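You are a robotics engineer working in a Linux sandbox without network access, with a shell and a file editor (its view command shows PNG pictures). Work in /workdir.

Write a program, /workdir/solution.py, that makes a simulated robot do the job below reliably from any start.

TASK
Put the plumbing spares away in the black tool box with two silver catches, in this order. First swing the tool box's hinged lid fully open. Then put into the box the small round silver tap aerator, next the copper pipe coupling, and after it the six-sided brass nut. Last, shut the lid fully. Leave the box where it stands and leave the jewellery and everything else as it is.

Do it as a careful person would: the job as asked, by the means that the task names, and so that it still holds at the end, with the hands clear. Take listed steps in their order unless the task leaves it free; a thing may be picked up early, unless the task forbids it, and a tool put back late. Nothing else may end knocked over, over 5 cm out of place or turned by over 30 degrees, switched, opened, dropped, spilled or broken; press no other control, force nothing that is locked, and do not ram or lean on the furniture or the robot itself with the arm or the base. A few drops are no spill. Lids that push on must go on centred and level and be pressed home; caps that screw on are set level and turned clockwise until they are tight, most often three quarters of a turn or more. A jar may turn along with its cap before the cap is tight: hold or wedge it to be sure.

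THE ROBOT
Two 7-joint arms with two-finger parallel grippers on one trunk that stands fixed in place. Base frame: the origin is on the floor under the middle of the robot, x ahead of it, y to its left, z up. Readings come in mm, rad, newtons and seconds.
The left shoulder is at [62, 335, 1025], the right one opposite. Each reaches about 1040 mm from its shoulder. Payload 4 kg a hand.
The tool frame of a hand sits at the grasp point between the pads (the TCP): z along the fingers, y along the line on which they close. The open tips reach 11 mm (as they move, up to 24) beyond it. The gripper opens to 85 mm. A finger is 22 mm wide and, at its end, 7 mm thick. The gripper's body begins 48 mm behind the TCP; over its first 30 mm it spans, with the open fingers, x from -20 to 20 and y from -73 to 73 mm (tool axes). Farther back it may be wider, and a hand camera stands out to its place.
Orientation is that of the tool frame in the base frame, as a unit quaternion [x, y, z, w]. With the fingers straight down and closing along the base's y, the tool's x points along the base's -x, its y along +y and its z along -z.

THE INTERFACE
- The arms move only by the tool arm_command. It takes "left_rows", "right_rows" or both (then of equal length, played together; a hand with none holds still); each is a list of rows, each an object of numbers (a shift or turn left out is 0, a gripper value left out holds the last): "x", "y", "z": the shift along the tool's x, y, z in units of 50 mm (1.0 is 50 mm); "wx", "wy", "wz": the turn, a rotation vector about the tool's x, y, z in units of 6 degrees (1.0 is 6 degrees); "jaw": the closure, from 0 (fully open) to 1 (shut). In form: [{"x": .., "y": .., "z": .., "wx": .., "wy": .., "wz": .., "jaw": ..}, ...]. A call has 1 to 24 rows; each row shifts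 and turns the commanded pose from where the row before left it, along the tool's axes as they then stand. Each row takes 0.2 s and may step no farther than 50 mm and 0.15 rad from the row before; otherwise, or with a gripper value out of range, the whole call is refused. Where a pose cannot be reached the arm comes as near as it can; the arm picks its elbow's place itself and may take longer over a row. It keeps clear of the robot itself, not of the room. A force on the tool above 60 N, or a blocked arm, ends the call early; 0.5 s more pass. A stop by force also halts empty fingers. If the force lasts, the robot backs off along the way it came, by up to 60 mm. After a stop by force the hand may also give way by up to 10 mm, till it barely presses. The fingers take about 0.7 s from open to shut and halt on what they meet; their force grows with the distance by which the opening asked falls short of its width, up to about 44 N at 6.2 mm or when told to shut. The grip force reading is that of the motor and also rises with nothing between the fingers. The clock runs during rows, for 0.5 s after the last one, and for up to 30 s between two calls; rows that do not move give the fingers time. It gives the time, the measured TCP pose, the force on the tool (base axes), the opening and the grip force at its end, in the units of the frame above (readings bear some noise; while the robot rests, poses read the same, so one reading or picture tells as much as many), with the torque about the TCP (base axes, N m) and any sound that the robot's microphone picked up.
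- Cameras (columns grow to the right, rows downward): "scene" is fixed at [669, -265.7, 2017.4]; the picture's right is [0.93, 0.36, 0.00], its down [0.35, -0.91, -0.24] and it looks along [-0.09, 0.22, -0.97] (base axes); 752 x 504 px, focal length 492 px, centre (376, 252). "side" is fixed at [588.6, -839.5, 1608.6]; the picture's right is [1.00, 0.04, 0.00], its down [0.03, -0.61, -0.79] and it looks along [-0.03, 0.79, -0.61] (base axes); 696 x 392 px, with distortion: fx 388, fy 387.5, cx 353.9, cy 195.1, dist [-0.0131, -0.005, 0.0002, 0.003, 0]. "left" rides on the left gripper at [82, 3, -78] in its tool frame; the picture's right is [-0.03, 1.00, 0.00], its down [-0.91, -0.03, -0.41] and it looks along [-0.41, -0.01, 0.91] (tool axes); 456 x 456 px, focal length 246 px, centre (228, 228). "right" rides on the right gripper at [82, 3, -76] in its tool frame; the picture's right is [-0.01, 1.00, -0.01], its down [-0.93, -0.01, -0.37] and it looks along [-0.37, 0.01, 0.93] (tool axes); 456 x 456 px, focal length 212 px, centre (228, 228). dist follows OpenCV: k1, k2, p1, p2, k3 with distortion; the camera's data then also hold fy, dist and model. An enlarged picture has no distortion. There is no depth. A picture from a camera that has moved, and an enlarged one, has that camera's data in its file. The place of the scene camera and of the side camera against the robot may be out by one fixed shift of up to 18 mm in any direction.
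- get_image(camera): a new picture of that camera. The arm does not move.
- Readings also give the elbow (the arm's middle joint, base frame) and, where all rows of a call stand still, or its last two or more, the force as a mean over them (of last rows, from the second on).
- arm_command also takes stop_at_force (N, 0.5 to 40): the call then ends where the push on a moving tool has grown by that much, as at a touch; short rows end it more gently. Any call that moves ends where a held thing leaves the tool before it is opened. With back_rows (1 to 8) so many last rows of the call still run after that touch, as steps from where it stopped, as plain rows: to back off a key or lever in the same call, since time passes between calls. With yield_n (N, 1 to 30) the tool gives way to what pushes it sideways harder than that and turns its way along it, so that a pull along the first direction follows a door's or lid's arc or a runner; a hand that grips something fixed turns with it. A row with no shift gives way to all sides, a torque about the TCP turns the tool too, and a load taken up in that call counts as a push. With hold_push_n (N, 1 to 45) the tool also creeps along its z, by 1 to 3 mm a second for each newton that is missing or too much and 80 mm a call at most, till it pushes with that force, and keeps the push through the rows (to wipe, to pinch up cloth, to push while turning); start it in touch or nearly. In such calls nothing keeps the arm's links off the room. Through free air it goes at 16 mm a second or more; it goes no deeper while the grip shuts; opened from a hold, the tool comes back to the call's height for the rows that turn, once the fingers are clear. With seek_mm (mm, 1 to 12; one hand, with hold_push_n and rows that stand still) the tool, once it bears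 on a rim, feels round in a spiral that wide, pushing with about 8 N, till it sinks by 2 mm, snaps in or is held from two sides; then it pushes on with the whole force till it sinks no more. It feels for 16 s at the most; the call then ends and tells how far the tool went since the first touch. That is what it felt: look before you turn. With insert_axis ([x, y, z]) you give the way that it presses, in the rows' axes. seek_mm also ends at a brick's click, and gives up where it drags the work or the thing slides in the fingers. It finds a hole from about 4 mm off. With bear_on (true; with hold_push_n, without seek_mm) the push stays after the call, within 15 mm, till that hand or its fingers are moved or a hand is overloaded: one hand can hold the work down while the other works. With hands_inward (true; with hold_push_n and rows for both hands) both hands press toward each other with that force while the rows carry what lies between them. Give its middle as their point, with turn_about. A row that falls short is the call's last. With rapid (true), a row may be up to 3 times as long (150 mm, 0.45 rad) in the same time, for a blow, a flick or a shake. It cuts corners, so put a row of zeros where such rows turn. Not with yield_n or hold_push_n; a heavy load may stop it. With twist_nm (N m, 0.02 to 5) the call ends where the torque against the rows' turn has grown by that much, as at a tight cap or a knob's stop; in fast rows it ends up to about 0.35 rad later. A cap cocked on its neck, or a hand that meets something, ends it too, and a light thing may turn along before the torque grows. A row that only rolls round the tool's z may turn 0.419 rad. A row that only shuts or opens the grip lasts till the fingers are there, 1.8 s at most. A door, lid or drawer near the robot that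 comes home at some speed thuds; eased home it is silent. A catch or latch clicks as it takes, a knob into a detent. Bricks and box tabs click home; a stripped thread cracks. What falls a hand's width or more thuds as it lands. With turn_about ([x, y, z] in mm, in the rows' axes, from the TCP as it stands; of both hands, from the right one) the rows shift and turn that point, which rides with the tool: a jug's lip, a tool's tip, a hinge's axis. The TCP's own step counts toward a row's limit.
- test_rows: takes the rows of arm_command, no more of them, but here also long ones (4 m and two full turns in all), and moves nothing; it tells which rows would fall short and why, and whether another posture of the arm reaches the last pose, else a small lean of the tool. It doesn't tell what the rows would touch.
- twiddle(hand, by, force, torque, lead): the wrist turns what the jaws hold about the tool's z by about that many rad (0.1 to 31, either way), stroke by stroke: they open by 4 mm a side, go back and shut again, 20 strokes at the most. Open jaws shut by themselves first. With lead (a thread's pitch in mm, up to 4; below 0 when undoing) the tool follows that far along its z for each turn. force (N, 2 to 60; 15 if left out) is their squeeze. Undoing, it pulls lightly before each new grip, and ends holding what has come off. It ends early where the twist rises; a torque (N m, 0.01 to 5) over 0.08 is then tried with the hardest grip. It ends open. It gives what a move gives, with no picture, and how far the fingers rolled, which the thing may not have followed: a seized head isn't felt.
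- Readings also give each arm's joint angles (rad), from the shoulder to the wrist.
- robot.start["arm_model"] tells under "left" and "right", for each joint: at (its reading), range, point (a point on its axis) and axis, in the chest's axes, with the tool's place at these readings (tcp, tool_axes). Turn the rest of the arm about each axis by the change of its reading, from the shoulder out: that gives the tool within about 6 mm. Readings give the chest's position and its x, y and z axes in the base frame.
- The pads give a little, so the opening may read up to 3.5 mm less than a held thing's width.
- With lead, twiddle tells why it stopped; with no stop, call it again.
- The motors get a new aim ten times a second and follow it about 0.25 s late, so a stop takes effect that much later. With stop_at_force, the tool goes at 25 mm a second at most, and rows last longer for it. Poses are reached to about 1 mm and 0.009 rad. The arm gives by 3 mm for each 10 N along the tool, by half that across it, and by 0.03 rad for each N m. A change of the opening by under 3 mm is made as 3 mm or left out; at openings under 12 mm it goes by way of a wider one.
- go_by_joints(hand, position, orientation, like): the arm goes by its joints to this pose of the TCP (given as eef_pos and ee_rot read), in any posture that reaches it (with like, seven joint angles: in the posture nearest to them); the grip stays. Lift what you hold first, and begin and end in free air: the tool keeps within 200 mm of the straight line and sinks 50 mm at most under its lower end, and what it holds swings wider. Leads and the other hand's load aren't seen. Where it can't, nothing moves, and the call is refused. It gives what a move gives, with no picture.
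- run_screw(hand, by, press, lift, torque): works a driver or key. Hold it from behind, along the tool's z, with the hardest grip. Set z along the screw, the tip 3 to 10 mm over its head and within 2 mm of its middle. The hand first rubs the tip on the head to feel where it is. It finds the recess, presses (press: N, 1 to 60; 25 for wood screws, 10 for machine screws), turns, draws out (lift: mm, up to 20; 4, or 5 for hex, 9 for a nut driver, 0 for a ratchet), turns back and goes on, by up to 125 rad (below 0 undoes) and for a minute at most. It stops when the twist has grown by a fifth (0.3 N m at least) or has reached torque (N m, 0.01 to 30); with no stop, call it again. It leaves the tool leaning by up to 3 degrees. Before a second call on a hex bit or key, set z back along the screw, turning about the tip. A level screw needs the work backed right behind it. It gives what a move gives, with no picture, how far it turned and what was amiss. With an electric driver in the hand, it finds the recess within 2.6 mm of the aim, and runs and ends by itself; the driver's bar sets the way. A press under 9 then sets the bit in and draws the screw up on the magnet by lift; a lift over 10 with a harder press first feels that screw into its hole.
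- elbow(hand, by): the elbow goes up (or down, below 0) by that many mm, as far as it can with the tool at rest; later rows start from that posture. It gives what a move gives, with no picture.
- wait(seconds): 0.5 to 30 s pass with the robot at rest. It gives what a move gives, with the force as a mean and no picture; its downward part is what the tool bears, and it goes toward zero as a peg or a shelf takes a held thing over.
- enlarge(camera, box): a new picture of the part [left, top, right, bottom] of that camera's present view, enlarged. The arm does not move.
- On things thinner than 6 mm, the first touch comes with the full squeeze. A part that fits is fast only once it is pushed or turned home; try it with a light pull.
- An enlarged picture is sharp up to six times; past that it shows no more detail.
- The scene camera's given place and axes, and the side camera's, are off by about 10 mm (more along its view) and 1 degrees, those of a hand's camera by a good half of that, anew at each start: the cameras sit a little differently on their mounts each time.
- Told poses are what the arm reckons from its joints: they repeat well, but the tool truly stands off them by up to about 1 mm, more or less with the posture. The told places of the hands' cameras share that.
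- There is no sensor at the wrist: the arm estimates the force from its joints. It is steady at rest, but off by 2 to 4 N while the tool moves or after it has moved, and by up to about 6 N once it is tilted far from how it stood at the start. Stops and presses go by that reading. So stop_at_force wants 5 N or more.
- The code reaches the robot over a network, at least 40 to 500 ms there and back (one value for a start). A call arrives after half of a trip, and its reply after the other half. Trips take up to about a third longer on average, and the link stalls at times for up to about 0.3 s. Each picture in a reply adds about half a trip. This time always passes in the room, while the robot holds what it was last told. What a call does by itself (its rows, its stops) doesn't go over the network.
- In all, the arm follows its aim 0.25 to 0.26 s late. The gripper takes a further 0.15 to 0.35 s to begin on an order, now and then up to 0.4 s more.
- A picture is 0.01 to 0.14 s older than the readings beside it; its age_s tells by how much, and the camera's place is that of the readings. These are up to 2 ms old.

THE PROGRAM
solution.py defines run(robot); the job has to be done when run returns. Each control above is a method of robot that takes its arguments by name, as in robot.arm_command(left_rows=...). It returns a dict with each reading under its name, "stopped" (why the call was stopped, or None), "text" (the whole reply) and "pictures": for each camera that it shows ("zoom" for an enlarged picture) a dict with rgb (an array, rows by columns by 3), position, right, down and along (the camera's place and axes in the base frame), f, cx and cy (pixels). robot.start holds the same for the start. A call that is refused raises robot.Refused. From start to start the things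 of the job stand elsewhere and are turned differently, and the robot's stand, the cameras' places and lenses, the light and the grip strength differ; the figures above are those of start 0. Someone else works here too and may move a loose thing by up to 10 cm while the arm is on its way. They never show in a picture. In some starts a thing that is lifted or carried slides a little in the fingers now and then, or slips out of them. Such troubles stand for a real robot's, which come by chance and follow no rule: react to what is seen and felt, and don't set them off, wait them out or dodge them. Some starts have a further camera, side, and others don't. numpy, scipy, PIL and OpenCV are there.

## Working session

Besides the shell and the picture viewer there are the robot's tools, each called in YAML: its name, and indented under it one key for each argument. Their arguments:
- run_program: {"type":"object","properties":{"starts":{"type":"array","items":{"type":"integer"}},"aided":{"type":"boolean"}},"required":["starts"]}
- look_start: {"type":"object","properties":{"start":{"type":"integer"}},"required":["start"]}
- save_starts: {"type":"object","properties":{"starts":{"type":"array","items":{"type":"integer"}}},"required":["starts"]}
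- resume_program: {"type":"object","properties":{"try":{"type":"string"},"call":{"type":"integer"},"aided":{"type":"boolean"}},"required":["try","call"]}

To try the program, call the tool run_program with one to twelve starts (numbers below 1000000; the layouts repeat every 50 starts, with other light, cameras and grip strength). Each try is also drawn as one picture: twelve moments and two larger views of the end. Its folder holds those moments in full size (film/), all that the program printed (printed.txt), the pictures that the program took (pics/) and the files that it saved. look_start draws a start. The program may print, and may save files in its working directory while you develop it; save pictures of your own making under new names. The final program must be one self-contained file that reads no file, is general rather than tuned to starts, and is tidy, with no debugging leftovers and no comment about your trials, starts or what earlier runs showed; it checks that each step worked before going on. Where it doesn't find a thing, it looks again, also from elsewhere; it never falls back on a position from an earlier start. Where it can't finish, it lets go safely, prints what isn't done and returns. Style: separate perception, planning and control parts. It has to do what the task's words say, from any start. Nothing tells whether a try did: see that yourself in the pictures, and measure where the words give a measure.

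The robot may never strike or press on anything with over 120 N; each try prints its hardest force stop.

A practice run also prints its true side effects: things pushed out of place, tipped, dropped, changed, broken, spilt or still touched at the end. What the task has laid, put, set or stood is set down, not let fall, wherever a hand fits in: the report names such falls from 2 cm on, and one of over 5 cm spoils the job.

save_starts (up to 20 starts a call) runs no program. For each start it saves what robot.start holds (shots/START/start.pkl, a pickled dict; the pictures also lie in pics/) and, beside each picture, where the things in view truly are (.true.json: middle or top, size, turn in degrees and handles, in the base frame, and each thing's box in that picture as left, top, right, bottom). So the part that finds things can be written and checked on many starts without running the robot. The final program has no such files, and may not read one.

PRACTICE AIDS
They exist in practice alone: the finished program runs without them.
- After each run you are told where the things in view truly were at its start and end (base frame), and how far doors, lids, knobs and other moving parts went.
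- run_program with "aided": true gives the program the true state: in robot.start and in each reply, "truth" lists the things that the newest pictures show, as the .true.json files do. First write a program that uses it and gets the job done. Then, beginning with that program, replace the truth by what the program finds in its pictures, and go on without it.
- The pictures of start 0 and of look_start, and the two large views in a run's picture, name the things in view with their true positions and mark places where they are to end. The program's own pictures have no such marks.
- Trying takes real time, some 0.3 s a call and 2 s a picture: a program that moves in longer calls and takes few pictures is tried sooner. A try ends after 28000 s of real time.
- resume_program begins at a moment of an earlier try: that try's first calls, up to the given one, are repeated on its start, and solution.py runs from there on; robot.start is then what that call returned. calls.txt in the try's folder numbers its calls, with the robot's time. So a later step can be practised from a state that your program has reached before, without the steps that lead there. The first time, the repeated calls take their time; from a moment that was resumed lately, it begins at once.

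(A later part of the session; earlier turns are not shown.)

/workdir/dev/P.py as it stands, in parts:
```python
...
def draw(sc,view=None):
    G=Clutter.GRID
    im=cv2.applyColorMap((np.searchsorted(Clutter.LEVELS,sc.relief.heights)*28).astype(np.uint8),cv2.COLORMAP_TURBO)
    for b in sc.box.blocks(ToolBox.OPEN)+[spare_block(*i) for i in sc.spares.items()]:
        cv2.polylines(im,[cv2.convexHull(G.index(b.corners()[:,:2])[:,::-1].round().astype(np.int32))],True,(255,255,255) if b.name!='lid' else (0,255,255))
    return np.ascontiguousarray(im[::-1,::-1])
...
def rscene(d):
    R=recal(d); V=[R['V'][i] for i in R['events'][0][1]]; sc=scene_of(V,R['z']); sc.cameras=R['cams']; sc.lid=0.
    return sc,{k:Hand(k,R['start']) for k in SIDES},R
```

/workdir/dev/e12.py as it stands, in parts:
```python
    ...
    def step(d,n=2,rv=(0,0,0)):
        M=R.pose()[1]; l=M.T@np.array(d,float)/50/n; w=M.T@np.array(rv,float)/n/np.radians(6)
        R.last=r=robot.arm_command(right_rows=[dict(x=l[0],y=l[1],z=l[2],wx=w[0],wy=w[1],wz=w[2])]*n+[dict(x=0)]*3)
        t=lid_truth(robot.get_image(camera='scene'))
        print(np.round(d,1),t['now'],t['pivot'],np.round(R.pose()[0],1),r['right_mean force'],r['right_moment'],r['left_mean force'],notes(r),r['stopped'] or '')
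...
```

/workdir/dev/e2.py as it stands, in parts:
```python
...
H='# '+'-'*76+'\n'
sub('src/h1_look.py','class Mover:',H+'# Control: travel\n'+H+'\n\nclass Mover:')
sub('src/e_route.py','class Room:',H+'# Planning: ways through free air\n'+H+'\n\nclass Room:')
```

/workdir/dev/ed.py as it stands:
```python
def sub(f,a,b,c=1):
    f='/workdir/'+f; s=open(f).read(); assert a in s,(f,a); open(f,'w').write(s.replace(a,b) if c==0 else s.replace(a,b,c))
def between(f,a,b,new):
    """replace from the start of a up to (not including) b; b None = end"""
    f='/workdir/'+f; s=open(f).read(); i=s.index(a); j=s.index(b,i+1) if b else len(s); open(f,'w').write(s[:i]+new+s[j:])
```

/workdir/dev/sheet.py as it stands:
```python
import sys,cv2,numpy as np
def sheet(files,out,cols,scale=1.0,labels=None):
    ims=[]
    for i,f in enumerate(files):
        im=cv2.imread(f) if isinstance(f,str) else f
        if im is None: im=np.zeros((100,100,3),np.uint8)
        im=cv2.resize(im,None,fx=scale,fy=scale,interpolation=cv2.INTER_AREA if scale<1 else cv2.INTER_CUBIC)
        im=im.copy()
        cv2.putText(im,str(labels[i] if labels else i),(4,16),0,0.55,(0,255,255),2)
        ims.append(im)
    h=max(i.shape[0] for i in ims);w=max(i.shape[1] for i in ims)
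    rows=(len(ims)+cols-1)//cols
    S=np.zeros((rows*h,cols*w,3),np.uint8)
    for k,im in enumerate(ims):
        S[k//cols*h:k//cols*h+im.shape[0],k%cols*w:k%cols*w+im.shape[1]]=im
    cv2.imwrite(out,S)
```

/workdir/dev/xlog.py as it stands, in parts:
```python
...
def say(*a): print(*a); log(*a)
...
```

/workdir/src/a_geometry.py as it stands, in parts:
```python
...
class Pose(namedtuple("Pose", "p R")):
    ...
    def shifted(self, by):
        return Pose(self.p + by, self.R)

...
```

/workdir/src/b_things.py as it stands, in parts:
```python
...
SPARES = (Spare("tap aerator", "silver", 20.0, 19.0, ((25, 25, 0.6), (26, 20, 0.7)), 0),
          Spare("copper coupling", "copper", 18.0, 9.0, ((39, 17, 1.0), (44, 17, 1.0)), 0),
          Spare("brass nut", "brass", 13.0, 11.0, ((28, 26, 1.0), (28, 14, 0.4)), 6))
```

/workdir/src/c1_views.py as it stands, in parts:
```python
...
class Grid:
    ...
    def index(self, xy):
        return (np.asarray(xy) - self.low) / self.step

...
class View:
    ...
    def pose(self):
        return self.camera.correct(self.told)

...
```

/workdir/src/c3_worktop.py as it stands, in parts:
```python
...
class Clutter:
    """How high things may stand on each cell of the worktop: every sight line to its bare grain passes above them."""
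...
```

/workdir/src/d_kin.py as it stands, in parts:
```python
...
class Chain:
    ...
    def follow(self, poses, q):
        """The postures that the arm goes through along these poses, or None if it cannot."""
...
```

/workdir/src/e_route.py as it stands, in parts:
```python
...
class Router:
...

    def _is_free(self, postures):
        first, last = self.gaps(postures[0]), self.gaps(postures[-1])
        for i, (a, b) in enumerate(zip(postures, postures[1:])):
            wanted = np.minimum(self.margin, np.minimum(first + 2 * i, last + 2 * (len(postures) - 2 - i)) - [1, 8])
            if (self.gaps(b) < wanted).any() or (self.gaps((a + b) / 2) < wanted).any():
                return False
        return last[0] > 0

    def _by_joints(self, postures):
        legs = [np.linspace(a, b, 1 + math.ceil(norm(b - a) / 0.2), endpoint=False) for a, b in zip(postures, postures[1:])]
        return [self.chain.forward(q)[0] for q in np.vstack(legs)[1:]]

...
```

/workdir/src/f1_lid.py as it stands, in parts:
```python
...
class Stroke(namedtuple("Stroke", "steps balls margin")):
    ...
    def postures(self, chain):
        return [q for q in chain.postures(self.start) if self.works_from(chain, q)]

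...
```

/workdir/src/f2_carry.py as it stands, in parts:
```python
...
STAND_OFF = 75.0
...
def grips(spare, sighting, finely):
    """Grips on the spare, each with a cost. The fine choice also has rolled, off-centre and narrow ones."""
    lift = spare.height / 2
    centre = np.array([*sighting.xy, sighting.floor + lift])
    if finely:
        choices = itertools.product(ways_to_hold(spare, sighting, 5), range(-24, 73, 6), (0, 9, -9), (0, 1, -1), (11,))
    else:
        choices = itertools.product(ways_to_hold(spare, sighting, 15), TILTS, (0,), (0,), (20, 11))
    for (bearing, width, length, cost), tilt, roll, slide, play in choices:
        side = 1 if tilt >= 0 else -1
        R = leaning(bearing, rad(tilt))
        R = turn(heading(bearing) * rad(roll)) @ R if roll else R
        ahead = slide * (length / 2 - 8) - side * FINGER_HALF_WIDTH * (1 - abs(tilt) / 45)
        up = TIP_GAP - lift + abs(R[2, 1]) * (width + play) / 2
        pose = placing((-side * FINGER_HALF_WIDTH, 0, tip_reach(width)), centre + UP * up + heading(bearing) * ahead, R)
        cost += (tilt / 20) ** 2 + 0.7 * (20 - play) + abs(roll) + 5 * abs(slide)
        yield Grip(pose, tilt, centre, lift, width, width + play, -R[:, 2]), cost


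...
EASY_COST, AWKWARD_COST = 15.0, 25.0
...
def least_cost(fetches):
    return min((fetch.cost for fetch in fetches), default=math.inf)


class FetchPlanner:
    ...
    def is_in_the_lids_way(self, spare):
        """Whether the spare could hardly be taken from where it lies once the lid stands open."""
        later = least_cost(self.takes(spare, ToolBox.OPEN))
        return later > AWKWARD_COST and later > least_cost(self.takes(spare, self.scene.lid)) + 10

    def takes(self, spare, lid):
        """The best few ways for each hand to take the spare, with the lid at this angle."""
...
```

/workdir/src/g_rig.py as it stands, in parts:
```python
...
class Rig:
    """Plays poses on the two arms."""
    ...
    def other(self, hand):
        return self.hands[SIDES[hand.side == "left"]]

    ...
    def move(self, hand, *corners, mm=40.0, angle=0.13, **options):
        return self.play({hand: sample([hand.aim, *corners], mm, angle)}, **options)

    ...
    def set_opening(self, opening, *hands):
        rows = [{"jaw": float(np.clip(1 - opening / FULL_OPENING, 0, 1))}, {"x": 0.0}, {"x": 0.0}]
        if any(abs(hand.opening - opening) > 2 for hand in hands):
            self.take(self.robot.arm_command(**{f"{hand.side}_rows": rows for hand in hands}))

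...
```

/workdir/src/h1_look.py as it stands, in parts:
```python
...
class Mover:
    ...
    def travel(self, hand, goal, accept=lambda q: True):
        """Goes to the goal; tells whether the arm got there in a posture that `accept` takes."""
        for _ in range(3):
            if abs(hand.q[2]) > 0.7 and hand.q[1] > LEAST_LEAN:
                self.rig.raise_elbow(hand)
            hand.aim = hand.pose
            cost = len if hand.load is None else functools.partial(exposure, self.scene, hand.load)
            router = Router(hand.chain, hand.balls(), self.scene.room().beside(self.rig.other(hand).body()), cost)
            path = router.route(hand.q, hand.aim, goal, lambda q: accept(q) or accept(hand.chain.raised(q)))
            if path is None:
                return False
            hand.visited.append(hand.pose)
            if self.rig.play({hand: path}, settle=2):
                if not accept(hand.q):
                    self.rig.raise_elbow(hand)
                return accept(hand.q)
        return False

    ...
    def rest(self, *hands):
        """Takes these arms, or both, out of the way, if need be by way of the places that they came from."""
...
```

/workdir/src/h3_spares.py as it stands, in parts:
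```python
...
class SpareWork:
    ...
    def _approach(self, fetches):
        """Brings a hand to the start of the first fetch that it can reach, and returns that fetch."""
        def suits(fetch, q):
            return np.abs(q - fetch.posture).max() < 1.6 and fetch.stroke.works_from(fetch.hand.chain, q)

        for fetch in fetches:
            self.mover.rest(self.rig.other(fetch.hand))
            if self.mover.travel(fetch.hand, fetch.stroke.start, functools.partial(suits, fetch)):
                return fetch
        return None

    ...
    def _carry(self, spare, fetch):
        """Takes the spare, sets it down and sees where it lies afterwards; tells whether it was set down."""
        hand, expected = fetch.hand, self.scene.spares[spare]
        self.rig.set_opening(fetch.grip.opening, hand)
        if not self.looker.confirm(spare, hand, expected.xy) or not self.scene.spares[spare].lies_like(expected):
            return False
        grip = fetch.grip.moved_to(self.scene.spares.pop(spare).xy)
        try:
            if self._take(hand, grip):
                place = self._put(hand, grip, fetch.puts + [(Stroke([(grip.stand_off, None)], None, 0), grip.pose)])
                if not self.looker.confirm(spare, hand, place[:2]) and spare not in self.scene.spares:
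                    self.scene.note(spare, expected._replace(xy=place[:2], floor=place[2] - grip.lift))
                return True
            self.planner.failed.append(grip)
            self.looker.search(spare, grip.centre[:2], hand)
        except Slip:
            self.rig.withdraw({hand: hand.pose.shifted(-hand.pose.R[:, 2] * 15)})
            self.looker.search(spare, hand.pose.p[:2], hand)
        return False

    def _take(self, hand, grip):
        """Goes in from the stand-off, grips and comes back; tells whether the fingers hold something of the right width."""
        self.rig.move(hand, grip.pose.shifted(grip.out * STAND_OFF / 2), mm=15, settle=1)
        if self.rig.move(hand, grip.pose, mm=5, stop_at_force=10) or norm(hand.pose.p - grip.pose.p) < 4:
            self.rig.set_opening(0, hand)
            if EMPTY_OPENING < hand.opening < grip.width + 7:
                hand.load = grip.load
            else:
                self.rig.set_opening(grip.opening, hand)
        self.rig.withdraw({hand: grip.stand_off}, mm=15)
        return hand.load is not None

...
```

```bash
cd /workdir && cat runs/035_start79/printed.txt; echo ---; cat runs/038_start129/printed.txt; echo; cat > dev/v5.py <<'E'
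from P import *
sc,H,R=rscene(sys.argv[1])
im=draw(sc); 
c=Clutter.GRID.index(sc.spares[SPARES[int(sys.argv[2])]].xy); h,w=im.shape[:2]; i,j=int(h-1-c[0]),int(w-1-c[1])
crop=cv2.resize(im[max(i-110,0):i+110,max(j-130,0):j+130],None,fx=2.5,fy=2.5,interpolation=cv2.INTER_NEAREST)
a=cv2.imread(R['dir']+'/pics/007_scene.png')
a=cv2.resize(a,None,fx=crop.shape[0]/a.shape[0]*1.0,fy=crop.shape[0]/a.shape[0]*1.0)
cv2.imwrite('/workdir/dev/o.png',np.hstack([a[:crop.shape[0]],crop[:a.shape[0]]]))
for t in R['shots'][0]['truth']: print(t['name'],np.round(t.get('centre',t.get('top',[0]))),t.get('size'))
E
cd dev && python3 v5.py 179 2
```

```text
wedge -0.0 [ 0. -0.  0.] [ 174. -199.   -1.] [([-0.05, -0.74, -0.67], (-1,)), ([0.05, 0.74, -0.67], (1, -1))]
-22 0 1.0 [195.9 h6.4 P21 z8] [191.9 h3.3 P25 z9]
STOP 102 ['stopped in row 3 (left hand): the held thing left the tool; the commanded pose is now the measured o'] [([654.0, 359.0, 954.0], [-1.0, 2.0, -2.0]), ([629.0, -79.0, 955.0], [1.0, -5.0, 2.0])]
UNLATCH True
clamped 4.1 [-3. -2.  0.] [array([ 0.6 , -0.78, -0.16]), array([ 0.39,  0.9 , -0.2 ])] 165
swung 105.0 [-4. -1.  0.]
free 105.0 [-4. -1.  0.]
clamped 105.0 [-6. -1.  0.] [array([ 0.6 , -0.78, -0.16]), array([ 0.39,  0.9 , -0.2 ])] 165
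swung -0.0 [-2. -5.  0.] heard: click
free -0.0 [-1. -5.  0.]
press -0.0 [-1. -5.  0.] 2 5.3100000000000005 [-0.4  0.2  1.3]
press -0.0 [-1. -5.  0.] 7 11.52 [-0.4  0.2  1.2]
press -0.0 [-1. -5.  0.] 12 17.93 [-0.4  0.2  1.1]
press -0.0 [-1. -5.  0.] 17 24.61 [-0.4  0.2  1.1]
press -0.0 [-1. -5.  0.] 22 31.209999999999997 [-0.5  0.2  1.1]
---
box err [ 1.2 -1.5  0.5] -0.1 lid 105/105.0 moved 14
carry brass nut right 88 66 27 38 10
take False 38.0
SEARCH brass nut [ 861.1 -115.2]
cand  nut [18, 19] [] 5.5
cand  nut [22, 23] [] 5.5
cand  nut [24, 25] [] 5.5
cand  nut [26, 27] [] 5.5
cand  nut [28, 29] [] 5.5
cand  nut [30, 31] [] 5.5
cand  nut [32, 33] [] 5.5
cand  nut [34, 35] [] 5.5
cand  nut [36, 37] [] 5.5
cand  nut [45, 46] [] 5.5
SEARCH brass nut None
cand  nut [49, 50] [] 5.5
cand  nut [51, 52] [] 5.5
cand  nut [53, 54] [] 5.5
cand  nut [55, 56] [] 5.5
cand  nut [57, 58] [] 5.5
cand  nut [59, 60] [] 5.5
cand  nut [61, 62] [] 5.5
cand  nut [63, 64] [] 5.5
cand  nut [72, 73] [] 5.5
Stopped: the brass nut is not in sight. Not done: put the brass nut into the box; shut the lid.

tool box lid [710. 134. 983.] None
scaled tap aerator [ 726. -181.  827.] [26.0, 25.0, 20.0]
copper coupling [ 596. -296.  826.] [40.0, 18.0, 18.0]
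brass union nut [888. -35. 823.] [28.0, 24.0, 13.0]
```

View /workdir/dev/o.png

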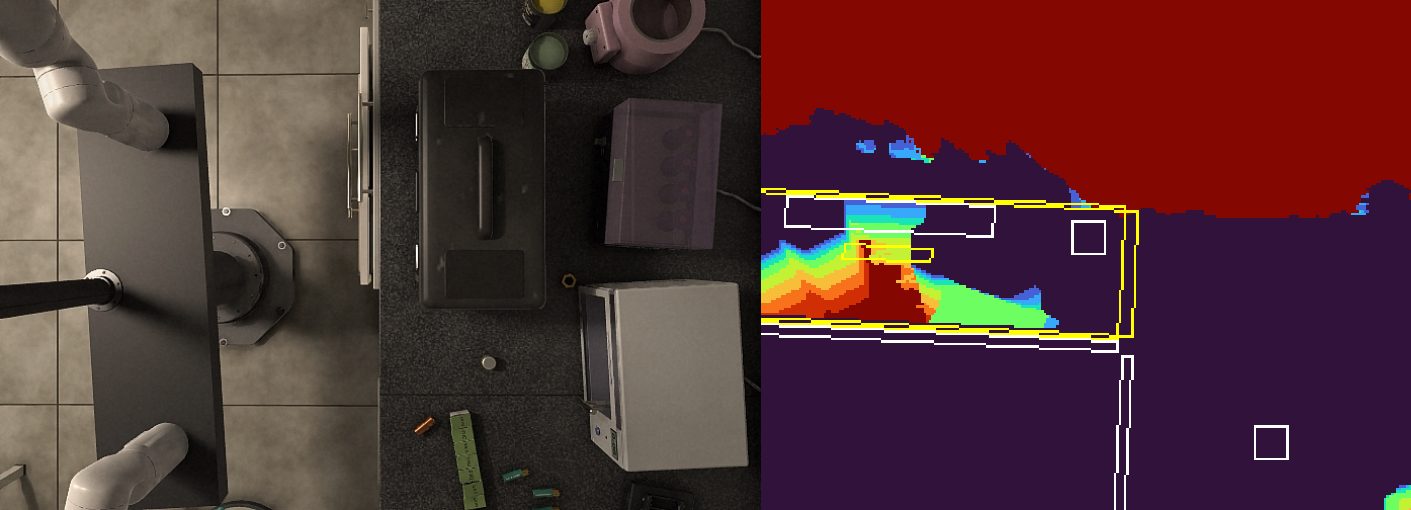

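```bash
cd /workdir/dev && cat > e1.py <<'E'
from ed import *
sub('src/h3_spares.py',"""            self.mover.rest(self.rig.other(fetch.hand))
            if self""","""            self.mover.rest(self.rig.other(fetch.hand))
            self.rig.set_opening(fetch.grip.opening, fetch.hand)
            if self""")
sub('src/h3_spares.py',"""        self.rig.set_opening(fetch.grip.opening, hand)
        if not self.looker""","""        if not self.looker""")
sub('src/h3_spares.py',"""        self.rig.move(hand, grip.pose.shifted(grip.out * STAND_OFF / 2), mm=15, settle=1)
        if self.rig.move(hand, grip.pose, mm=5, stop_at_force=10) or""","""        halfway = grip.pose.shifted(grip.out * STAND_OFF / 2)
        if self.rig.move(hand, halfway, grip.pose, mm=5, stop_at_force=10) or""")
sub('src/f2_carry.py',"""        return later > AWKWARD_COST and later > least_cost(self.takes(spare, self.scene.lid)) + 10""",
"""        return later > AWKWARD_COST and later > min(least_cost(self.takes(spare, self.scene.lid)) + 10, 2 * AWKWARD_COST)""")
sub('src/f2_carry.py',"+ abs(roll) + 5 * abs(slide)","+ abs(roll) + (15 if sighting.is_round else 5) * abs(slide)")
between('src/e_route.py',"    def _is_free(","    def _by_joints",'''    def _is_free(self, postures):
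        """Whether the way keeps the margin, or gains room step by step from an end that has less."""
        ends = np.array([self.gaps(postures[0]), self.gaps(postures[-1])]) - [1, 8]
        for i, (a, b) in enumerate(zip(postures, postures[1:])):
            steps = np.array([[i], [len(postures) - 2 - i]])
            wanted = np.minimum(self.margin, np.minimum(ends + 8 * steps, np.maximum(ends, 0) + 2 * steps).min(axis=0))
            if (self.gaps(b) < wanted).any() or (self.gaps((a + b) / 2) < wanted).any():
                return False
        return ends[1, 0] > -1

''')
sub('src/h1_look.py',"            if self.rig.play({hand: path}, settle=2):","            if self._follow(hand, path, router):")
sub('src/h1_look.py','''                        break


# ---''','''                        break

    def _follow(self, hand, path, router):
        """Plays the path, slowly and ready to stop at a touch where it runs close to the clutter."""
        gaps = np.array([router.gaps(q)[1] for q in [hand.q, *hand.chain.follow(path, hand.q)]])
        for is_tight, leg in itertools.groupby(zip(path, np.minimum(gaps[:-1], gaps[1:]) < 5), key=lambda step: step[1]):
            guard = {"stop_at_force": 12} if is_tight else {}
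            if not self.rig.play({hand: [pose for pose, _ in leg]}, settle=2, **guard):
                return False
        return True


# ---''')
E
python3 e1.py && cat >> xlog.py <<'E'
_play=Rig.play
def play(s,paths,settle=0,**k):
    if k.get('stop_at_force')==12 and settle==2: say('tight',PHASE[0],[len(p) for p in paths.values()])
    r=_play(s,paths,settle,**k)
    if k.get('stop_at_force')==12 and settle==2 and not r: say('TOUCH')
    return r
Rig.play=play
E
ls ../runs/*/cal.pkl | wc -l; ls ../runs/*/cal.pkl | sed 's/.*runs.//;s/.cal.pkl//' | tr '\n' ' '; python3 tplan.py 179 129; cd .. && dev/mk.sh xlog
```

```text
39
036_start100 036_start54 036_start55 036_start61 037_start115 037_start116 037_start56 037_start58 037_start60 037_start77 038_start107 038_start110 038_start129 038_start53 038_start59 038_start69 038_start70 038_start74 038_start76 038_start78 039_start52 039_start62 039_start63 039_start64 039_start67 039_start68 039_start69 039_start70 040_start107 040_start110 040_start115 040_start53 040_start62 040_start71 040_start72 040_start73 040_start75 040_start76 042_start179 179 b:r77@820,-300 | t:r1 c:r^6 b:r2 11s
129 b:r74@780,-260 | t:r1 c:r^7 b:r1 11s
```

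run_program:
  starts: [179,79,229,208,212,176,177,153,171,215]
  aided: true

```text
start 179: the program ran to its end; ended at 416 s after 166 calls; force stops 0; side effects: none; picture: runs/043_start179/film.png
truly, at the start (base frame, mm): tool box lid middle [710.0, 134.0, 983.0], turned to -0.0 degrees (shut 0.0, open 105.0); scaled tap aerator middle [726.0, -181.0, 827.0], turned 77.0 degrees; copper coupling middle [596.0, -296.0, 826.0], turned -144.0 degrees; brass union nut middle [888.0, -35.0, 823.0], turned -85.0 degrees
truly, at the end (base frame, mm): tool box lid middle [714.0, 137.0, 984.0], turned to -0.0 degrees (shut 0.0, open 105.0); scaled tap aerator middle [711.0, 47.0, 831.0], turned 93.0 degrees; copper coupling middle [742.0, 136.0, 830.0], turned -146.0 degrees; brass union nut middle [713.0, 196.0, 827.0], turned -81.0 degrees
truly, parts that move: tool box lid turns from 0 (shut) to 105 (open) degrees: -0 at the start, -0 to 105 on the way, -0 at the end; weekly pill box Monday lid turns from 0 (shut) to 110 (open) degrees: 20.8 at the start, 13.8 to 20.8 on the way, 20.8 at the end; wax warmer dial turns from 0 (shut) to 100 (open) degrees: 0 at the start, 0 to 0 on the way, 0 at the end; weekly pill box Monday lid turns from 0 (shut) to 110 (open) degrees: 20.8 at the start, 20.8 to 20.8 on the way, 20.8 at the end; weekly pill box Saturday lid turns from 0 (shut) to 110 (open) degrees: 16.5 at the start, 16.5 to 16.5 on the way, 16.5 at the end; weekly pill box Friday lid turns from 0 (shut) to 110 (open) degrees: -0 at the start, -0 to -0 on the way, -0 at the end; weekly pill box Thursday lid turns from 0 (shut) to 110 (open) degrees: -0 at the start, -0 to -0 on the way, -0 at the end; weekly pill box Wednesday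 lid turns from 0 (shut) to 110 (open) degrees: -0 at the start, -0 to -0 on the way, -0 at the end
ASIDE brass nut
carry brass nut right 58 66  29 40 11
The spares are in the tool box and its lid is shut.

start 79: the program ran to its end; ended at 564 s after 235 calls; force stops 0; side effects: none; picture: runs/043_start79/film.png
truly, at the start (base frame, mm): tool box lid middle [710.0, 134.0, 983.0], turned to -0.0 degrees (shut 0.0, open 105.0); scaled tap aerator middle [726.0, -181.0, 827.0], turned 77.0 degrees; copper coupling middle [596.0, -296.0, 826.0], turned -144.0 degrees; brass union nut middle [888.0, -35.0, 823.0], turned -85.0 degrees
truly, at the end (base frame, mm): tool box lid middle [714.0, 134.0, 984.0], turned to -0.0 degrees (shut 0.0, open 105.0); scaled tap aerator middle [708.0, 44.0, 831.0], turned 93.0 degrees; copper coupling middle [741.0, 134.0, 830.0], turned -145.0 degrees; brass union nut middle [718.0, 231.0, 827.0], turned -92.0 degrees
truly, parts that move: tool box lid turns from 0 (shut) to 105 (open) degrees: -0 at the start, -0 to 105 on the way, -0 at the end; weekly pill box Thursday lid turns from 0 (shut) to 110 (open) degrees: 20.8 at the start, -0 to 20.8 on the way, 20.8 at the end; weekly pill box Monday lid turns from 0 (shut) to 110 (open) degrees: 20.8 at the start, 13.8 to 20.8 on the way, 20.8 at the end; weekly pill box Wednesday lid turns from 0 (shut) to 110 (open) degrees: -0 at the start, -0 to -0 on the way, -0 at the end; weekly pill box Tuesday lid turns from 0 (shut) to 110 (open) degrees: -0 at the start, -0 to -0 on the way, -0 at the end; weekly pill box Friday lid turns from 0 (shut) to 110 (open) degrees: -0 at the start, -0 to -0 on the way, -0 at the end; weekly pill box Saturday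 lid turns from 0 (shut) to 110 (open) degrees: -0 at the start, -0 to -0 on the way, -0 at the end; weekly pill box Sunday lid turns from 0 (shut) to 110 (open) degrees: -0 at the start, -0 to -0 on the way, -0 at the end
ASIDE brass nut
carry brass nut right 60 66  28 39 11
take False 39.2
SEARCH brass nut [888.56 -34.59]
ASIDE brass nut
carry brass nut right 56 66  26 37 11
take False 37.5
SEARCH brass nut [888.63 -34.66]
ASIDE brass nut
carry brass nut right 58 66  27 38 11
take False 38.4
SEARCH brass nut [888.74 -34.49]
ASIDE brass nut
carry brass nut right 68 66  27 38 11
take False 38.1
SEARCH brass nut [888.75 -34.37]
carry brass nut right 83 66  28 39 11
take False 38.4
SEARCH brass nut [888.05 -34.71]
carry brass nut right 92 66  31 42 11
The spares are in the tool box and its lid is shut.

start 229: the program ran to its end; ended at 606 s after 243 calls; force stops 0; side effects: none; picture: runs/043_start229/film.png
truly, at the start (base frame, mm): tool box lid middle [710.0, 134.0, 983.0], turned to -0.0 degrees (shut 0.0, open 105.0); scaled tap aerator middle [726.0, -181.0, 827.0], turned 77.0 degrees; copper coupling middle [596.0, -296.0, 826.0], turned -144.0 degrees; brass union nut middle [888.0, -35.0, 823.0], turned -85.0 degrees
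truly, at the end (base frame, mm): tool box lid middle [714.0, 133.0, 984.0], turned to -0.0 degrees (shut 0.0, open 105.0); scaled tap aerator middle [711.0, 44.0, 831.0], turned 104.0 degrees; copper coupling middle [744.0, 133.0, 830.0], turned -145.0 degrees; brass union nut middle [716.0, 193.0, 827.0], turned -73.0 degrees
truly, parts that move: tool box lid turns from 0 (shut) to 105 (open) degrees: -0 at the start, -0 to 105 on the way, -0 at the end; weekly pill box Monday lid turns from 0 (shut) to 110 (open) degrees: 20.8 at the start, 13.8 to 20.8 on the way, 20.8 at the end; wax warmer dial turns from 0 (shut) to 100 (open) degrees: 0 at the start, 0 to 0 on the way, 0 at the end; weekly pill box Monday lid turns from 0 (shut) to 110 (open) degrees: 20.8 at the start, 20.8 to 20.8 on the way, 20.8 at the end; weekly pill box Saturday lid turns from 0 (shut) to 110 (open) degrees: 16.5 at the start, 16.5 to 16.5 on the way, 16.5 at the end; weekly pill box Friday lid turns from 0 (shut) to 110 (open) degrees: -0 at the start, -0 to -0 on the way, -0 at the end; weekly pill box Thursday lid turns from 0 (shut) to 110 (open) degrees: -0 at the start, -0 to -0 on the way, -0 at the end; weekly pill box Wednesday lid turns from 0 (shut) to 110 (open) degrees: -0 at the start, -0 to -0 on the way, -0 at the end
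ASIDE brass nut
tight survey [1]
carry brass nut right 60 60  26 37 11
take False 37.6
SEARCH brass nut [888.14 -36.46]
tight survey [1]
ASIDE brass nut
carry brass nut right 67 60  27 38 11
take False 38.3
SEARCH brass nut [888.25 -37.26]
ASIDE brass nut
carry brass nut right 74 66  28 39 11
take False 38.3
SEARCH brass nut [888.42 -37.55]
ASIDE brass nut
carry brass nut right 62 60  28 39 11
take False 39.3
SEARCH brass nut [888.13 -37.01]
take False 45.2
SEARCH tap aerator [ 726.   -182.25]
carry brass nut right 71 66  28 39 11
STOP brass nut 456 ['heard: thud', 'stopped in row 9 (right hand): the held thing left the tool;']
SEARCH brass nut [ 803.7 -168.8]
The spares are in the tool box and its lid is shut.

start 208: the program ran to its end; ended at 372 s after 148 calls; force stops 0; side effects: none; picture: runs/043_start208/film.png
truly, at the start (base frame, mm): tool box lid middle [742.0, 97.0, 985.0], turned to -0.0 degrees (shut 0.0, open 105.0); scaled tap aerator middle [748.0, -298.0, 828.0], turned -120.0 degrees; copper coupling middle [817.0, -139.0, 827.0], turned -39.0 degrees; brass union nut middle [588.0, -216.0, 824.0], turned 101.0 degrees
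truly, at the end (base frame, mm): tool box lid middle [746.0, 97.0, 985.0], turned to -0.0 degrees (shut 0.0, open 105.0); scaled tap aerator middle [737.0, 7.0, 832.0], turned -92.0 degrees; copper coupling middle [745.0, 94.0, 831.0], turned -29.0 degrees; brass union nut middle [781.0, 154.0, 828.0], turned 130.0 degrees
truly, parts that move: tool box lid turns from 0 (shut) to 105 (open) degrees: -0 at the start, -0 to 105 on the way, -0 at the end; ultrasonic cleaner start button slides from 0 (shut) to 2 (open) mm: -0 at the start, -0 to -0 on the way, -0 at the end; wax warmer dial turns from 0 (shut) to 100 (open) degrees: 0 at the start, 0 to 0 on the way, 0 at the end; weekly pill box Wednesday lid turns from 0 (shut) to 110 (open) degrees: 13.1 at the start, 13.1 to 13.1 on the way, 13.1 at the end; weekly pill box Thursday lid turns from 0 (shut) to 110 (open) degrees: -0 at the start, -0 to -0 on the way, -0 at the end; weekly pill box Tuesday lid turns from 0 (shut) to 110 (open) degrees: -0 at the start, -0 to -0 on the way, -0 at the end; weekly pill box Saturday lid turns from 0 (shut) to 110 (open) degrees: 18 at the start, 18 to 18 on the way, 18 at the end; weekly pill box Friday lid turns from 0 (shut) to 110 (open) degrees: -0 at the start, -0 to -0 on the way, -0 at the end
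carry copper coupling right 33 48  43 63 11
The spares are in the tool box and its lid is shut.

start 212: the program ran to its end; ended at 367 s after 150 calls; force stops 0; side effects: none; picture: runs/043_start212/film.png
truly, at the start (base frame, mm): tool box lid middle [655.0, 146.0, 970.0], turned to -0.0 degrees (shut 0.0, open 105.0); scaled tap aerator middle [502.0, -413.0, 813.0], turned 22.0 degrees; copper coupling middle [828.0, -72.0, 812.0], turned 152.0 degrees; brass union nut middle [547.0, -343.0, 809.0], turned -169.0 degrees
truly, at the end (base frame, mm): tool box lid middle [660.0, 149.0, 970.0], turned to -0.0 degrees (shut 0.0, open 105.0); scaled tap aerator middle [654.0, 121.0, 817.0], turned 74.0 degrees; copper coupling middle [663.0, 171.0, 817.0], turned 175.0 degrees; brass union nut middle [645.0, 61.0, 813.0], turned -114.0 degrees
truly, parts that move: tool box lid turns from 0 (shut) to 105 (open) degrees: -0 at the start, -0 to 105 on the way, -0 at the end; weekly pill box Tuesday lid turns from 0 (shut) to 110 (open) degrees: 15.4 at the start, 15.4 to 21.9 on the way, 15.4 at the end; weekly pill box Monday lid turns from 0 (shut) to 110 (open) degrees: -0 at the start, -0 to -0 on the way, -0 at the end; weekly pill box Wednesday lid turns from 0 (shut) to 110 (open) degrees: -0 at the start, -0 to -0 on the way, -0 at the end; wax warmer dial turns from 0 (shut) to 100 (open) degrees: 0 at the start, 0 to 0 on the way, 0 at the end; weekly pill box Friday lid turns from 0 (shut) to 110 (open) degrees: -0 at the start, -0 to 19.6 on the way, 19.6 at the end; weekly pill box Saturday lid turns from 0 (shut) to 110 (open) degrees: -0 at the start, -0 to -0 on the way, -0 at the end; weekly pill box Monday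 lid turns from 0 (shut) to 110 (open) degrees: -0 at the start, -0 to -0 on the way, -0 at the end
carry copper coupling right 21 60  38 58 11
The spares are in the tool box and its lid is shut.

start 176: the program ran to its end; ended at 739 s after 274 calls; force stops 0; side effects: none; picture: runs/043_start176/film.png
truly, at the start (base frame, mm): tool box lid middle [603.0, 154.0, 985.0], turned to -0.0 degrees (shut 0.0, open 105.0); scaled tap aerator middle [475.0, -314.0, 829.0], turned 135.0 degrees; copper coupling middle [617.0, -173.0, 828.0], turned -8.0 degrees; brass union nut middle [829.0, 49.0, 825.0], turned 147.0 degrees
truly, at the end (base frame, mm): tool box lid middle [611.0, 152.0, 986.0], turned to -0.0 degrees (shut 0.0, open 105.0); scaled tap aerator middle [634.0, 66.0, 833.0], turned -152.0 degrees; copper coupling middle [616.0, 127.0, 832.0], turned 11.0 degrees; brass union nut middle [592.0, 210.0, 829.0], turned -175.0 degrees
truly, parts that move: tool box lid turns from 0 (shut) to 105 (open) degrees: -0 at the start, -0 to 105 on the way, -0 at the end; weekly pill box Monday lid turns from 0 (shut) to 110 (open) degrees: 18.3 at the start, 14.2 to 18.3 on the way, 14.2 at the end; weekly pill box Tuesday lid turns from 0 (shut) to 110 (open) degrees: -0 at the start, -0 to -0 on the way, -0 at the end; weekly pill box Wednesday lid turns from 0 (shut) to 110 (open) degrees: -0 at the start, -0 to -0 on the way, -0 at the end; weekly pill box Saturday lid turns from 0 (shut) to 110 (open) degrees: -0 at the start, -0 to -0 on the way, -0 at the end; weekly pill box Thursday lid turns from 0 (shut) to 110 (open) degrees: -0 at the start, -0 to -0 on the way, -0 at the end; weekly pill box Sunday lid turns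 from 0 (shut) to 110 (open) degrees: -0 at the start, -0 to -0 on the way, -0 at the end; weekly pill box Friday lid turns from 0 (shut) to 110 (open) degrees: -0 at the start, -0 to -0 on the way, -0 at the end
ASIDE brass nut
carry brass nut left 23 48  28 48 11
box err [-2.2  2.1 -0.2] 0.1 lid 84/105.0 moved 3
box err [-1.2  1.8 -0.2] -0.2 lid 87/105.0 moved 4
box err [-1.8  1.2 -0.2] -0.3 lid 84/105.0 moved 4
no travel tap aerator left [ 474. -277.  916.]
ASIDE tap aerator
no travel tap aerator left [ 531. -206.  920.]
ASIDE tap aerator
no travel tap aerator right [ 617.   87. 1014.]
no travel tap aerator right [ 617.   87. 1014.]
no travel tap aerator right [ 618.   87. 1014.]
take False 48.1
SEARCH brass nut [820.27 259.73]
The spares are in the tool box and its lid is shut.

start 177: the program ran to its end; ended at 569 s after 244 calls; force stops 0; side effects: none; picture: runs/043_start177/film.png
truly, at the start (base frame, mm): tool box lid middle [692.0, 247.0, 976.0], turned to -0.0 degrees (shut 0.0, open 105.0); scaled tap aerator middle [541.0, 8.0, 819.0], turned 170.0 degrees; copper coupling middle [774.0, -239.0, 818.0], turned -104.0 degrees; brass union nut middle [725.0, 9.0, 815.0], turned -87.0 degrees
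truly, at the end (base frame, mm): tool box lid middle [694.0, 249.0, 976.0], turned to -0.0 degrees (shut 0.0, open 105.0); scaled tap aerator middle [693.0, 250.0, 823.0], turned -166.0 degrees; copper coupling middle [708.0, 309.0, 822.0], turned -32.0 degrees; brass union nut middle [599.0, 260.0, 819.0], turned -28.0 degrees
truly, parts that move: tool box lid turns from 0 (shut) to 105 (open) degrees: -0 at the start, -0 to 105 on the way, -0 at the end; wax warmer dial turns from 0 (shut) to 100 (open) degrees: 0 at the start, 0 to 0 on the way, 0 at the end; heated roller set switch slides from 0 (shut) to 12 (open) mm: -0 at the start, -0 to -0 on the way, -0 at the end; weekly pill box Monday lid turns from 0 (shut) to 110 (open) degrees: -0 at the start, -0 to -0 on the way, -0 at the end; weekly pill box Tuesday lid turns from 0 (shut) to 110 (open) degrees: -0 at the start, -0 to -0 on the way, -0 at the end; weekly pill box Wednesday lid turns from 0 (shut) to 110 (open) degrees: -0 at the start, -0 to 16.6 on the way, 16.6 at the end; weekly pill box Thursday lid turns from 0 (shut) to 110 (open) degrees: -0 at the start, -0 to -0 on the way, -0 at the end; UV steriliser door turns from 0 (shut) to 105 (open) degrees: 0 at the start, 0 to 0 on the way, 0 at the end
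carry copper coupling right 17 12  41 61 11
STOP copper coupling 229 ['stopped in row 5 (right hand): the held thing left the tool;']
SEARCH copper coupling [ 755.9 -232.7]
carry copper coupling right 39 0  45 65 9
take False 65.2
SEARCH copper coupling [ 727.32 -223.34]
carry copper coupling right 41 0  45 65 9
The spares are in the tool box and its lid is shut.

start 153: the program ran to its end; ended at 471 s after 190 calls; force stops 0; side effects: none; picture: runs/043_start153/film.png
truly, at the start (base frame, mm): tool box lid middle [692.0, 238.0, 973.0], turned to -0.0 degrees (shut 0.0, open 105.0); scaled tap aerator middle [607.0, -274.0, 816.0], turned -117.0 degrees; copper coupling middle [823.0, -120.0, 815.0], turned 153.0 degrees; brass union nut middle [895.0, 32.0, 813.0], turned 101.0 degrees
truly, at the end (base frame, mm): tool box lid middle [703.0, 241.0, 973.0], turned to -0.0 degrees (shut 0.0, open 105.0); scaled tap aerator middle [739.0, 190.0, 820.0], turned -38.0 degrees; copper coupling middle [728.0, 277.0, 819.0], turned 146.0 degrees; brass union nut middle [720.0, 125.0, 817.0], turned 134.0 degrees
truly, parts that move: tool box lid turns from 0 (shut) to 105 (open) degrees: -0 at the start, -0 to 105 on the way, -0 at the end; wax warmer dial turns from 0 (shut) to 100 (open) degrees: 0 at the start, 0 to 0 on the way, 0 at the end; heated roller set switch slides from 0 (shut) to 12 (open) mm: -0 at the start, -0 to -0 on the way, -0 at the end; weekly pill box Monday lid turns from 0 (shut) to 110 (open) degrees: 14.6 at the start, -0 to 14.6 on the way, 14.6 at the end; weekly pill box Tuesday lid turns from 0 (shut) to 110 (open) degrees: -0 at the start, -0 to 21.4 on the way, -0 at the end; weekly pill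 box Wednesday lid turns from 0 (shut) to 110 (open) degrees: -0 at the start, -0 to -0 on the way, -0 at the end; weekly pill box Thursday lid turns from 0 (shut) to 110 (open) degrees: -0 at the start, -0 to -0 on the way, -0 at the end; weekly pill box Friday lid turns from 0 (shut) to 110 (open) degrees: -0 at the start, -0 to -0 on the way, -0 at the end
ASIDE copper coupling
cand ling [15] [] 9.1
SEARCH copper coupling [ 823.16 -117.19]
ASIDE copper coupling
carry copper coupling right 20 24  22 42 11
ASIDE brass nut
carry brass nut right 25 66  27 38 11
The spares are in the tool box and its lid is shut.

start 171: the program ran to its end; ended at 394 s after 159 calls; force stops 0; side effects: none; picture: runs/043_start171/film.png
truly, at the start (base frame, mm): tool box lid middle [675.0, 125.0, 970.0], turned to -0.0 degrees (shut 0.0, open 105.0); scaled tap aerator middle [573.0, -152.0, 813.0], turned -147.0 degrees; copper coupling middle [741.0, -253.0, 812.0], turned -62.0 degrees; brass union nut middle [554.0, -311.0, 809.0], turned -92.0 degrees
truly, at the end (base frame, mm): tool box lid middle [685.0, 125.0, 970.0], turned to -0.0 degrees (shut 0.0, open 105.0); scaled tap aerator middle [690.0, 100.0, 817.0], turned -128.0 degrees; copper coupling middle [685.0, 37.0, 816.0], turned 31.0 degrees; brass union nut middle [685.0, 158.0, 813.0], turned -46.0 degrees
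truly, parts that move: tool box lid turns from 0 (shut) to 105 (open) degrees: -0 at the start, -0 to 105 on the way, -0 at the end; weekly pill box Wednesday lid turns from 0 (shut) to 110 (open) degrees: 12.8 at the start, -0 to 12.8 on the way, 12.8 at the end; weekly pill box Thursday lid turns from 0 (shut) to 110 (open) degrees: -0 at the start, -0 to -0 on the way, -0 at the end; weekly pill box Friday lid turns from 0 (shut) to 110 (open) degrees: -0 at the start, -0 to -0 on the way, -0 at the end; weekly pill box Saturday lid turns from 0 (shut) to 110 (open) degrees: -0 at the start, -0 to 16.6 on the way, 16.6 at the end; weekly pill box Tuesday lid turns from 0 (shut) to 110 (open) degrees: -0 at the start, -0 to -0 on the way, -0 at the end; weekly pill box Sunday lid turns from 0 (shut) to 110 (open) degrees: -0 at the start, -0 to -0 on the way, -0 at the end; weekly pill box Monday lid turns from 0 (shut) to 110 (open) degrees: -0 at the start, -0 to -0 on the way, -0 at the end
take False 45.9
SEARCH brass nut [ 554.27 -312.27]
The spares are in the tool box and its lid is shut.

start 215: the program ran to its end; ended at 615 s after 209 calls; force stops 0; side effects: none; picture: runs/043_start215/film.png
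truly, at the start (base frame, mm): tool box lid middle [714.0, 102.0, 982.0], turned to -0.0 degrees (shut 0.0, open 105.0); scaled tap aerator middle [760.0, -156.0, 826.0], turned -131.0 degrees; copper coupling middle [632.0, -224.0, 825.0], turned 82.0 degrees; brass union nut middle [812.0, -260.0, 822.0], turned -129.0 degrees
truly, at the end (base frame, mm): tool box lid middle [717.0, 97.0, 983.0], turned to -0.0 degrees (shut 0.0, open 105.0); scaled tap aerator middle [786.0, 33.0, 830.0], turned 147.0 degrees; copper coupling middle [728.0, 69.0, 829.0], turned 39.0 degrees; brass union nut middle [699.0, 122.0, 826.0], turned -119.0 degrees
truly, parts that move: tool box lid turns from 0 (shut) to 105 (open) degrees: -0 at the start, -0 to 105 on the way, -0 at the end; wax warmer dial turns from 0 (shut) to 100 (open) degrees: 0 at the start, 0 to 0 on the way, 0 at the end; weekly pill box Monday lid turns from 0 (shut) to 110 (open) degrees: -0 at the start, -0 to -0 on the way, -0 at the end; weekly pill box Tuesday lid turns from 0 (shut) to 110 (open) degrees: -0 at the start, -0 to -0 on the way, -0 at the end; weekly pill box Wednesday lid turns from 0 (shut) to 110 (open) degrees: -0 at the start, -0 to -0 on the way, -0 at the end; weekly pill box Thursday lid turns from 0 (shut) to 110 (open) degrees: -0 at the start, -0 to -0 on the way, -0 at the end; weekly pill box Thursday lid turns from 0 (shut) to 110 (open) degrees: 19.8 at the start, 19.8 to 19.8 on the way, 19.8 at the end; weekly pill box Friday lid turns from 0 (shut) to 110 (open) degrees: -0 at the start, -0 to -0 on the way, -0 at the end
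ASIDE tap aerator
take False 45.3
SEARCH tap aerator [ 757.25 -155.14]
no travel tap aerator left [ 631. -182.  868.]
carry tap aerator left 75 66  25 36 11
ASIDE copper coupling
carry copper coupling left 25 60 plumb 42 62 11
ASIDE brass nut
carry brass nut left 23 36  26 46 11
The spares are in the tool box and its lid is shut.
```

```bash
cd /workdir && for s in 171 215 176 177 229 79; do echo == $s; grep -B5 "take False" runs/043_start$s/detail.txt | cut -c1-230 | grep -v "^cand" ; done | head -90
```

```text
== 171
  t247 l [ 349  639 1251] f[ 1 -1  1] w84.8 r [ 548 -312  832] f[-1  0 -2] w45.9
  t249 l [ 349  639 1251] f[ 1 -1  1] w84.8 r [ 548 -311  832] f[-1  0 -2] w0.0
  t251 l [ 349  640 1251] f[ 1 -1  1] w84.8 r [ 548 -311  832] f[-1  0 -2] w45.9
  t253 l [ 349  639 1251] f[ 1 -1  1] w84.8 r [ 548 -312  908] f[ 0  0 -1] w45.9
take False 45.9
== 215
  t216 l [ 350  640 1253] f[ 1 -2  1] w85.1 r [ 754 -159  844] f[-1 -4  2] w45.3
  t219 l [ 350  640 1253] f[ 1 -2  1] w85.1 r [ 754 -159  844] f[-1 -4  2] w0.0
  t221 l [ 350  640 1253] f[ 1 -2  1] w85.1 r [ 754 -159  844] f[-1 -4  2] w45.3
  t223 l [ 350  640 1253] f[ 1 -2  1] w85.1 r [ 747 -190  912] f[ 0 -1 -1] w45.3
take False 45.3
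== 176
  t606 l [815 257 846] f[-1  2  1] w48.4 r [ 351 -641 1248] f[ 1  3 -2] w54.5
  t608 l [814 257 846] f[-1  2  1] w0.0 r [ 351 -641 1248] f[ 1  3 -2] w54.5
  t610 l [814 257 846] f[-1  2  1] w48.1 r [ 351 -641 1248] f[ 1  3 -2] w54.5
  t612 l [787 245 915] f[-1  2 -1] w48.1 r [ 351 -641 1248] f[ 1  3 -2] w54.5
take False 48.1
== 177
  t398 l [ 349  640 1250] f[ 1 -1  0] w84.7 r [ 727 -224  909] f[ 0 -1  0] w65.2
carry copper coupling right 39 0  45 65 9
  t402 l [ 349  640 1250] f[ 1 -1  0] w84.7 r [ 727 -223  849] f[1 0 1] w65.2 stopped in row 16 (right hand): the force on the tool changed by as much as was asked; the commanded
  t403 l [ 349  640 1250] f[ 1 -1  0] w84.7 r [ 727 -224  908] f[2 1 0] w65.2
take False 65.2
== 229
  t129 l [ 350  638 1251] f[ 0  0 -1] w0.0 r [ 860 -108  879] f[ 0 -2 -2] w37.6
carry brass nut right 60 60  26 37 11
  t132 l [ 350  638 1251] f[ 0  0 -1] w0.0 r [868 -84 865] f[ 0  0 -2] w37.6 stopped in row 8 (right hand): the force on the tool changed by as much as was asked; the commanded 
  t133 l [ 350  638 1251] f[ 0  0 -1] w0.0 r [ 859 -107  880] f[ 0 -2 -1] w37.6
take False 37.6
--
  t169 l [ 350  638 1251] f[ 1 -1 -1] w0.0 r [ 859 -106  878] f[ 0 -2 -2] w38.3
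carry brass nut right 67 60  27 38 11
  t172 l [ 350  638 1251] f[ 1 -1 -1] w0.0 r [870 -82 864] f[ 0 -2 -2] w38.3 stopped in row 9 (right hand): the force on the tool changed by as much as was asked; the commanded 
  t174 l [ 350  638 1251] f[ 1 -1 -1] w0.0 r [ 859 -108  878] f[ 0  0 -2] w38.3
take False 38.3
--
  t205 l [ 350  638 1251] f[ 1 -1  0] w0.0 r [ 859 -112  869] f[ 0 -2 -1] w38.3
carry brass nut right 74 66  28 39 11
  t208 l [ 350  638 1251] f[ 1 -1  0] w0.0 r [873 -77 853] f[ 0 -1 -3] w38.3 stopped in row 11 (right hand): the force on the tool changed by as much as was asked; the commanded
  t210 l [ 350  638 1251] f[1 0 0] w0.0 r [ 859 -114  871] f[ 0 -1 -1] w38.3
take False 38.3
--
  t242 l [ 350  638 1251] f[ 0 -1  0] w0.0 r [ 858 -107  878] f[-1 -2 -2] w39.3
carry brass nut right 62 60  28 39 11
  t246 l [ 350  638 1251] f[ 0 -1  0] w0.0 r [881 -55 846] f[-1 -1 -2] w39.3 stopped in row 16 (right hand): the force on the tool changed by as much as was asked; the commanded
  t248 l [ 350  638 1251] f[ 0 -1  0] w0.0 r [ 857 -108  878] f[ 0 -2 -2] w39.3
take False 39.3
--
  t354 l [ 350  640 1249] f[ 0 -1  0] w84.8 r [ 725 -185  844] f[0 1 0] w44.9
  t356 l [ 350  640 1249] f[ 0 -1  0] w84.8 r [ 725 -185  844] f[-1  1  0] w0.0
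  t358 l [ 350  640 1249] f[ 0 -1  0] w84.8 r [ 725 -185  844] f[-1  0  0] w45.2
  t360 l [ 350  640 1249] f[ 0 -1  0] w84.8 r [ 710 -189  917] f[ 0  1 -2] w45.2
take False 45.2
== 79
  t118 l [ 352  642 1250] f[0 0 0] w0.0 r [ 856 -108  870] f[ 2 -2  2] w39.2
carry brass nut right 60 66  28 39 11
  t120 l [ 352  642 1250] f[0 1 0] w0.0 r [869 -77 855] f[ 2 -2  2] w39.2 stopped in row 10 (right hand): the force on the tool changed by as much as was asked; the commanded
  t122 l [ 352  642 1250] f[0 1 0] w0.0 r [ 857 -108  870] f[ 2 -1  1] w39.2
take False 39.2
--
  t165 l [ 352  642 1250] f[-1  1  0] w0.0 r [ 858 -109  870] f[ 3 -1  2] w37.5
carry brass nut right 56 66  26 37 11
  t168 l [ 352  642 1250] f[ 0  1 -1] w0.0 r [871 -79 856] f[ 3 -1  2] w37.5 stopped in row 10 (right hand): the force on the tool changed by as much as was asked; the commanded
  t169 l [ 352  642 1250] f[ 0  1 -1] w0.0 r [ 859 -110  870] f[ 2 -1  1] w37.5
take False 37.5
--
  t217 l [ 352  642 1250] f[-2  0  0] w0.0 r [ 854 -107  870] f[ 4 -2  2] w38.4 right hand out of reach, approached as far as the arm can: row 1
carry brass nut right 58 66  27 38 11
  t220 l [ 352  642 1250] f[-2  0  1] w0.0 r [876 -63 848] f[ 3 -1  2] w38.1 stopped in row 14 (right hand): the force on the tool changed by as much as was asked; the commanded
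  t222 l [ 352  642 1250] f[-2  0  1] w0.0 r [ 855 -107  871] f[ 1 -2  2] w38.4
take False 38.4
--
  t261 l [ 352  642 1250] f[-2  2  0] w0.0 r [ 856 -108  871] f[ 3 -2  2] w38.1 right hand out of reach, approached as far as the arm can: row 1
carry brass nut right 68 66  27 38 11
  t264 l [ 352  642 1250] f[-2  1  1] w0.0 r [880 -53 844] f[ 2 -2  1] w38.1 stopped in row 16 (right hand): the force on the tool changed by as much as was asked; the commanded
  t266 l [ 352  642 1250] f[-2  1  1] w0.0 r [ 858 -108  870] f[ 2 -2  2] w38.1
take False 38.1
--
  t424 l [ 349  639 1252] f[-1  0  1] w85.1 r [ 861 -110  873] f[ 2 -2  1] w38.4
carry brass nut right 83 66  28 39 11
  t428 l [ 349  639 1252] f[-1  0  1] w85.1 r [886 -52 846] f[ 3 -3  3] w38.4 stopped in row 16 (right hand): the force on the tool changed by as much as was asked; the commanded
  t430 l [ 349  638 1252] f[-1  0  1] w85.1 r [ 859 -111  871] f[ 3 -2  1] w38.4
take False 38.4
```

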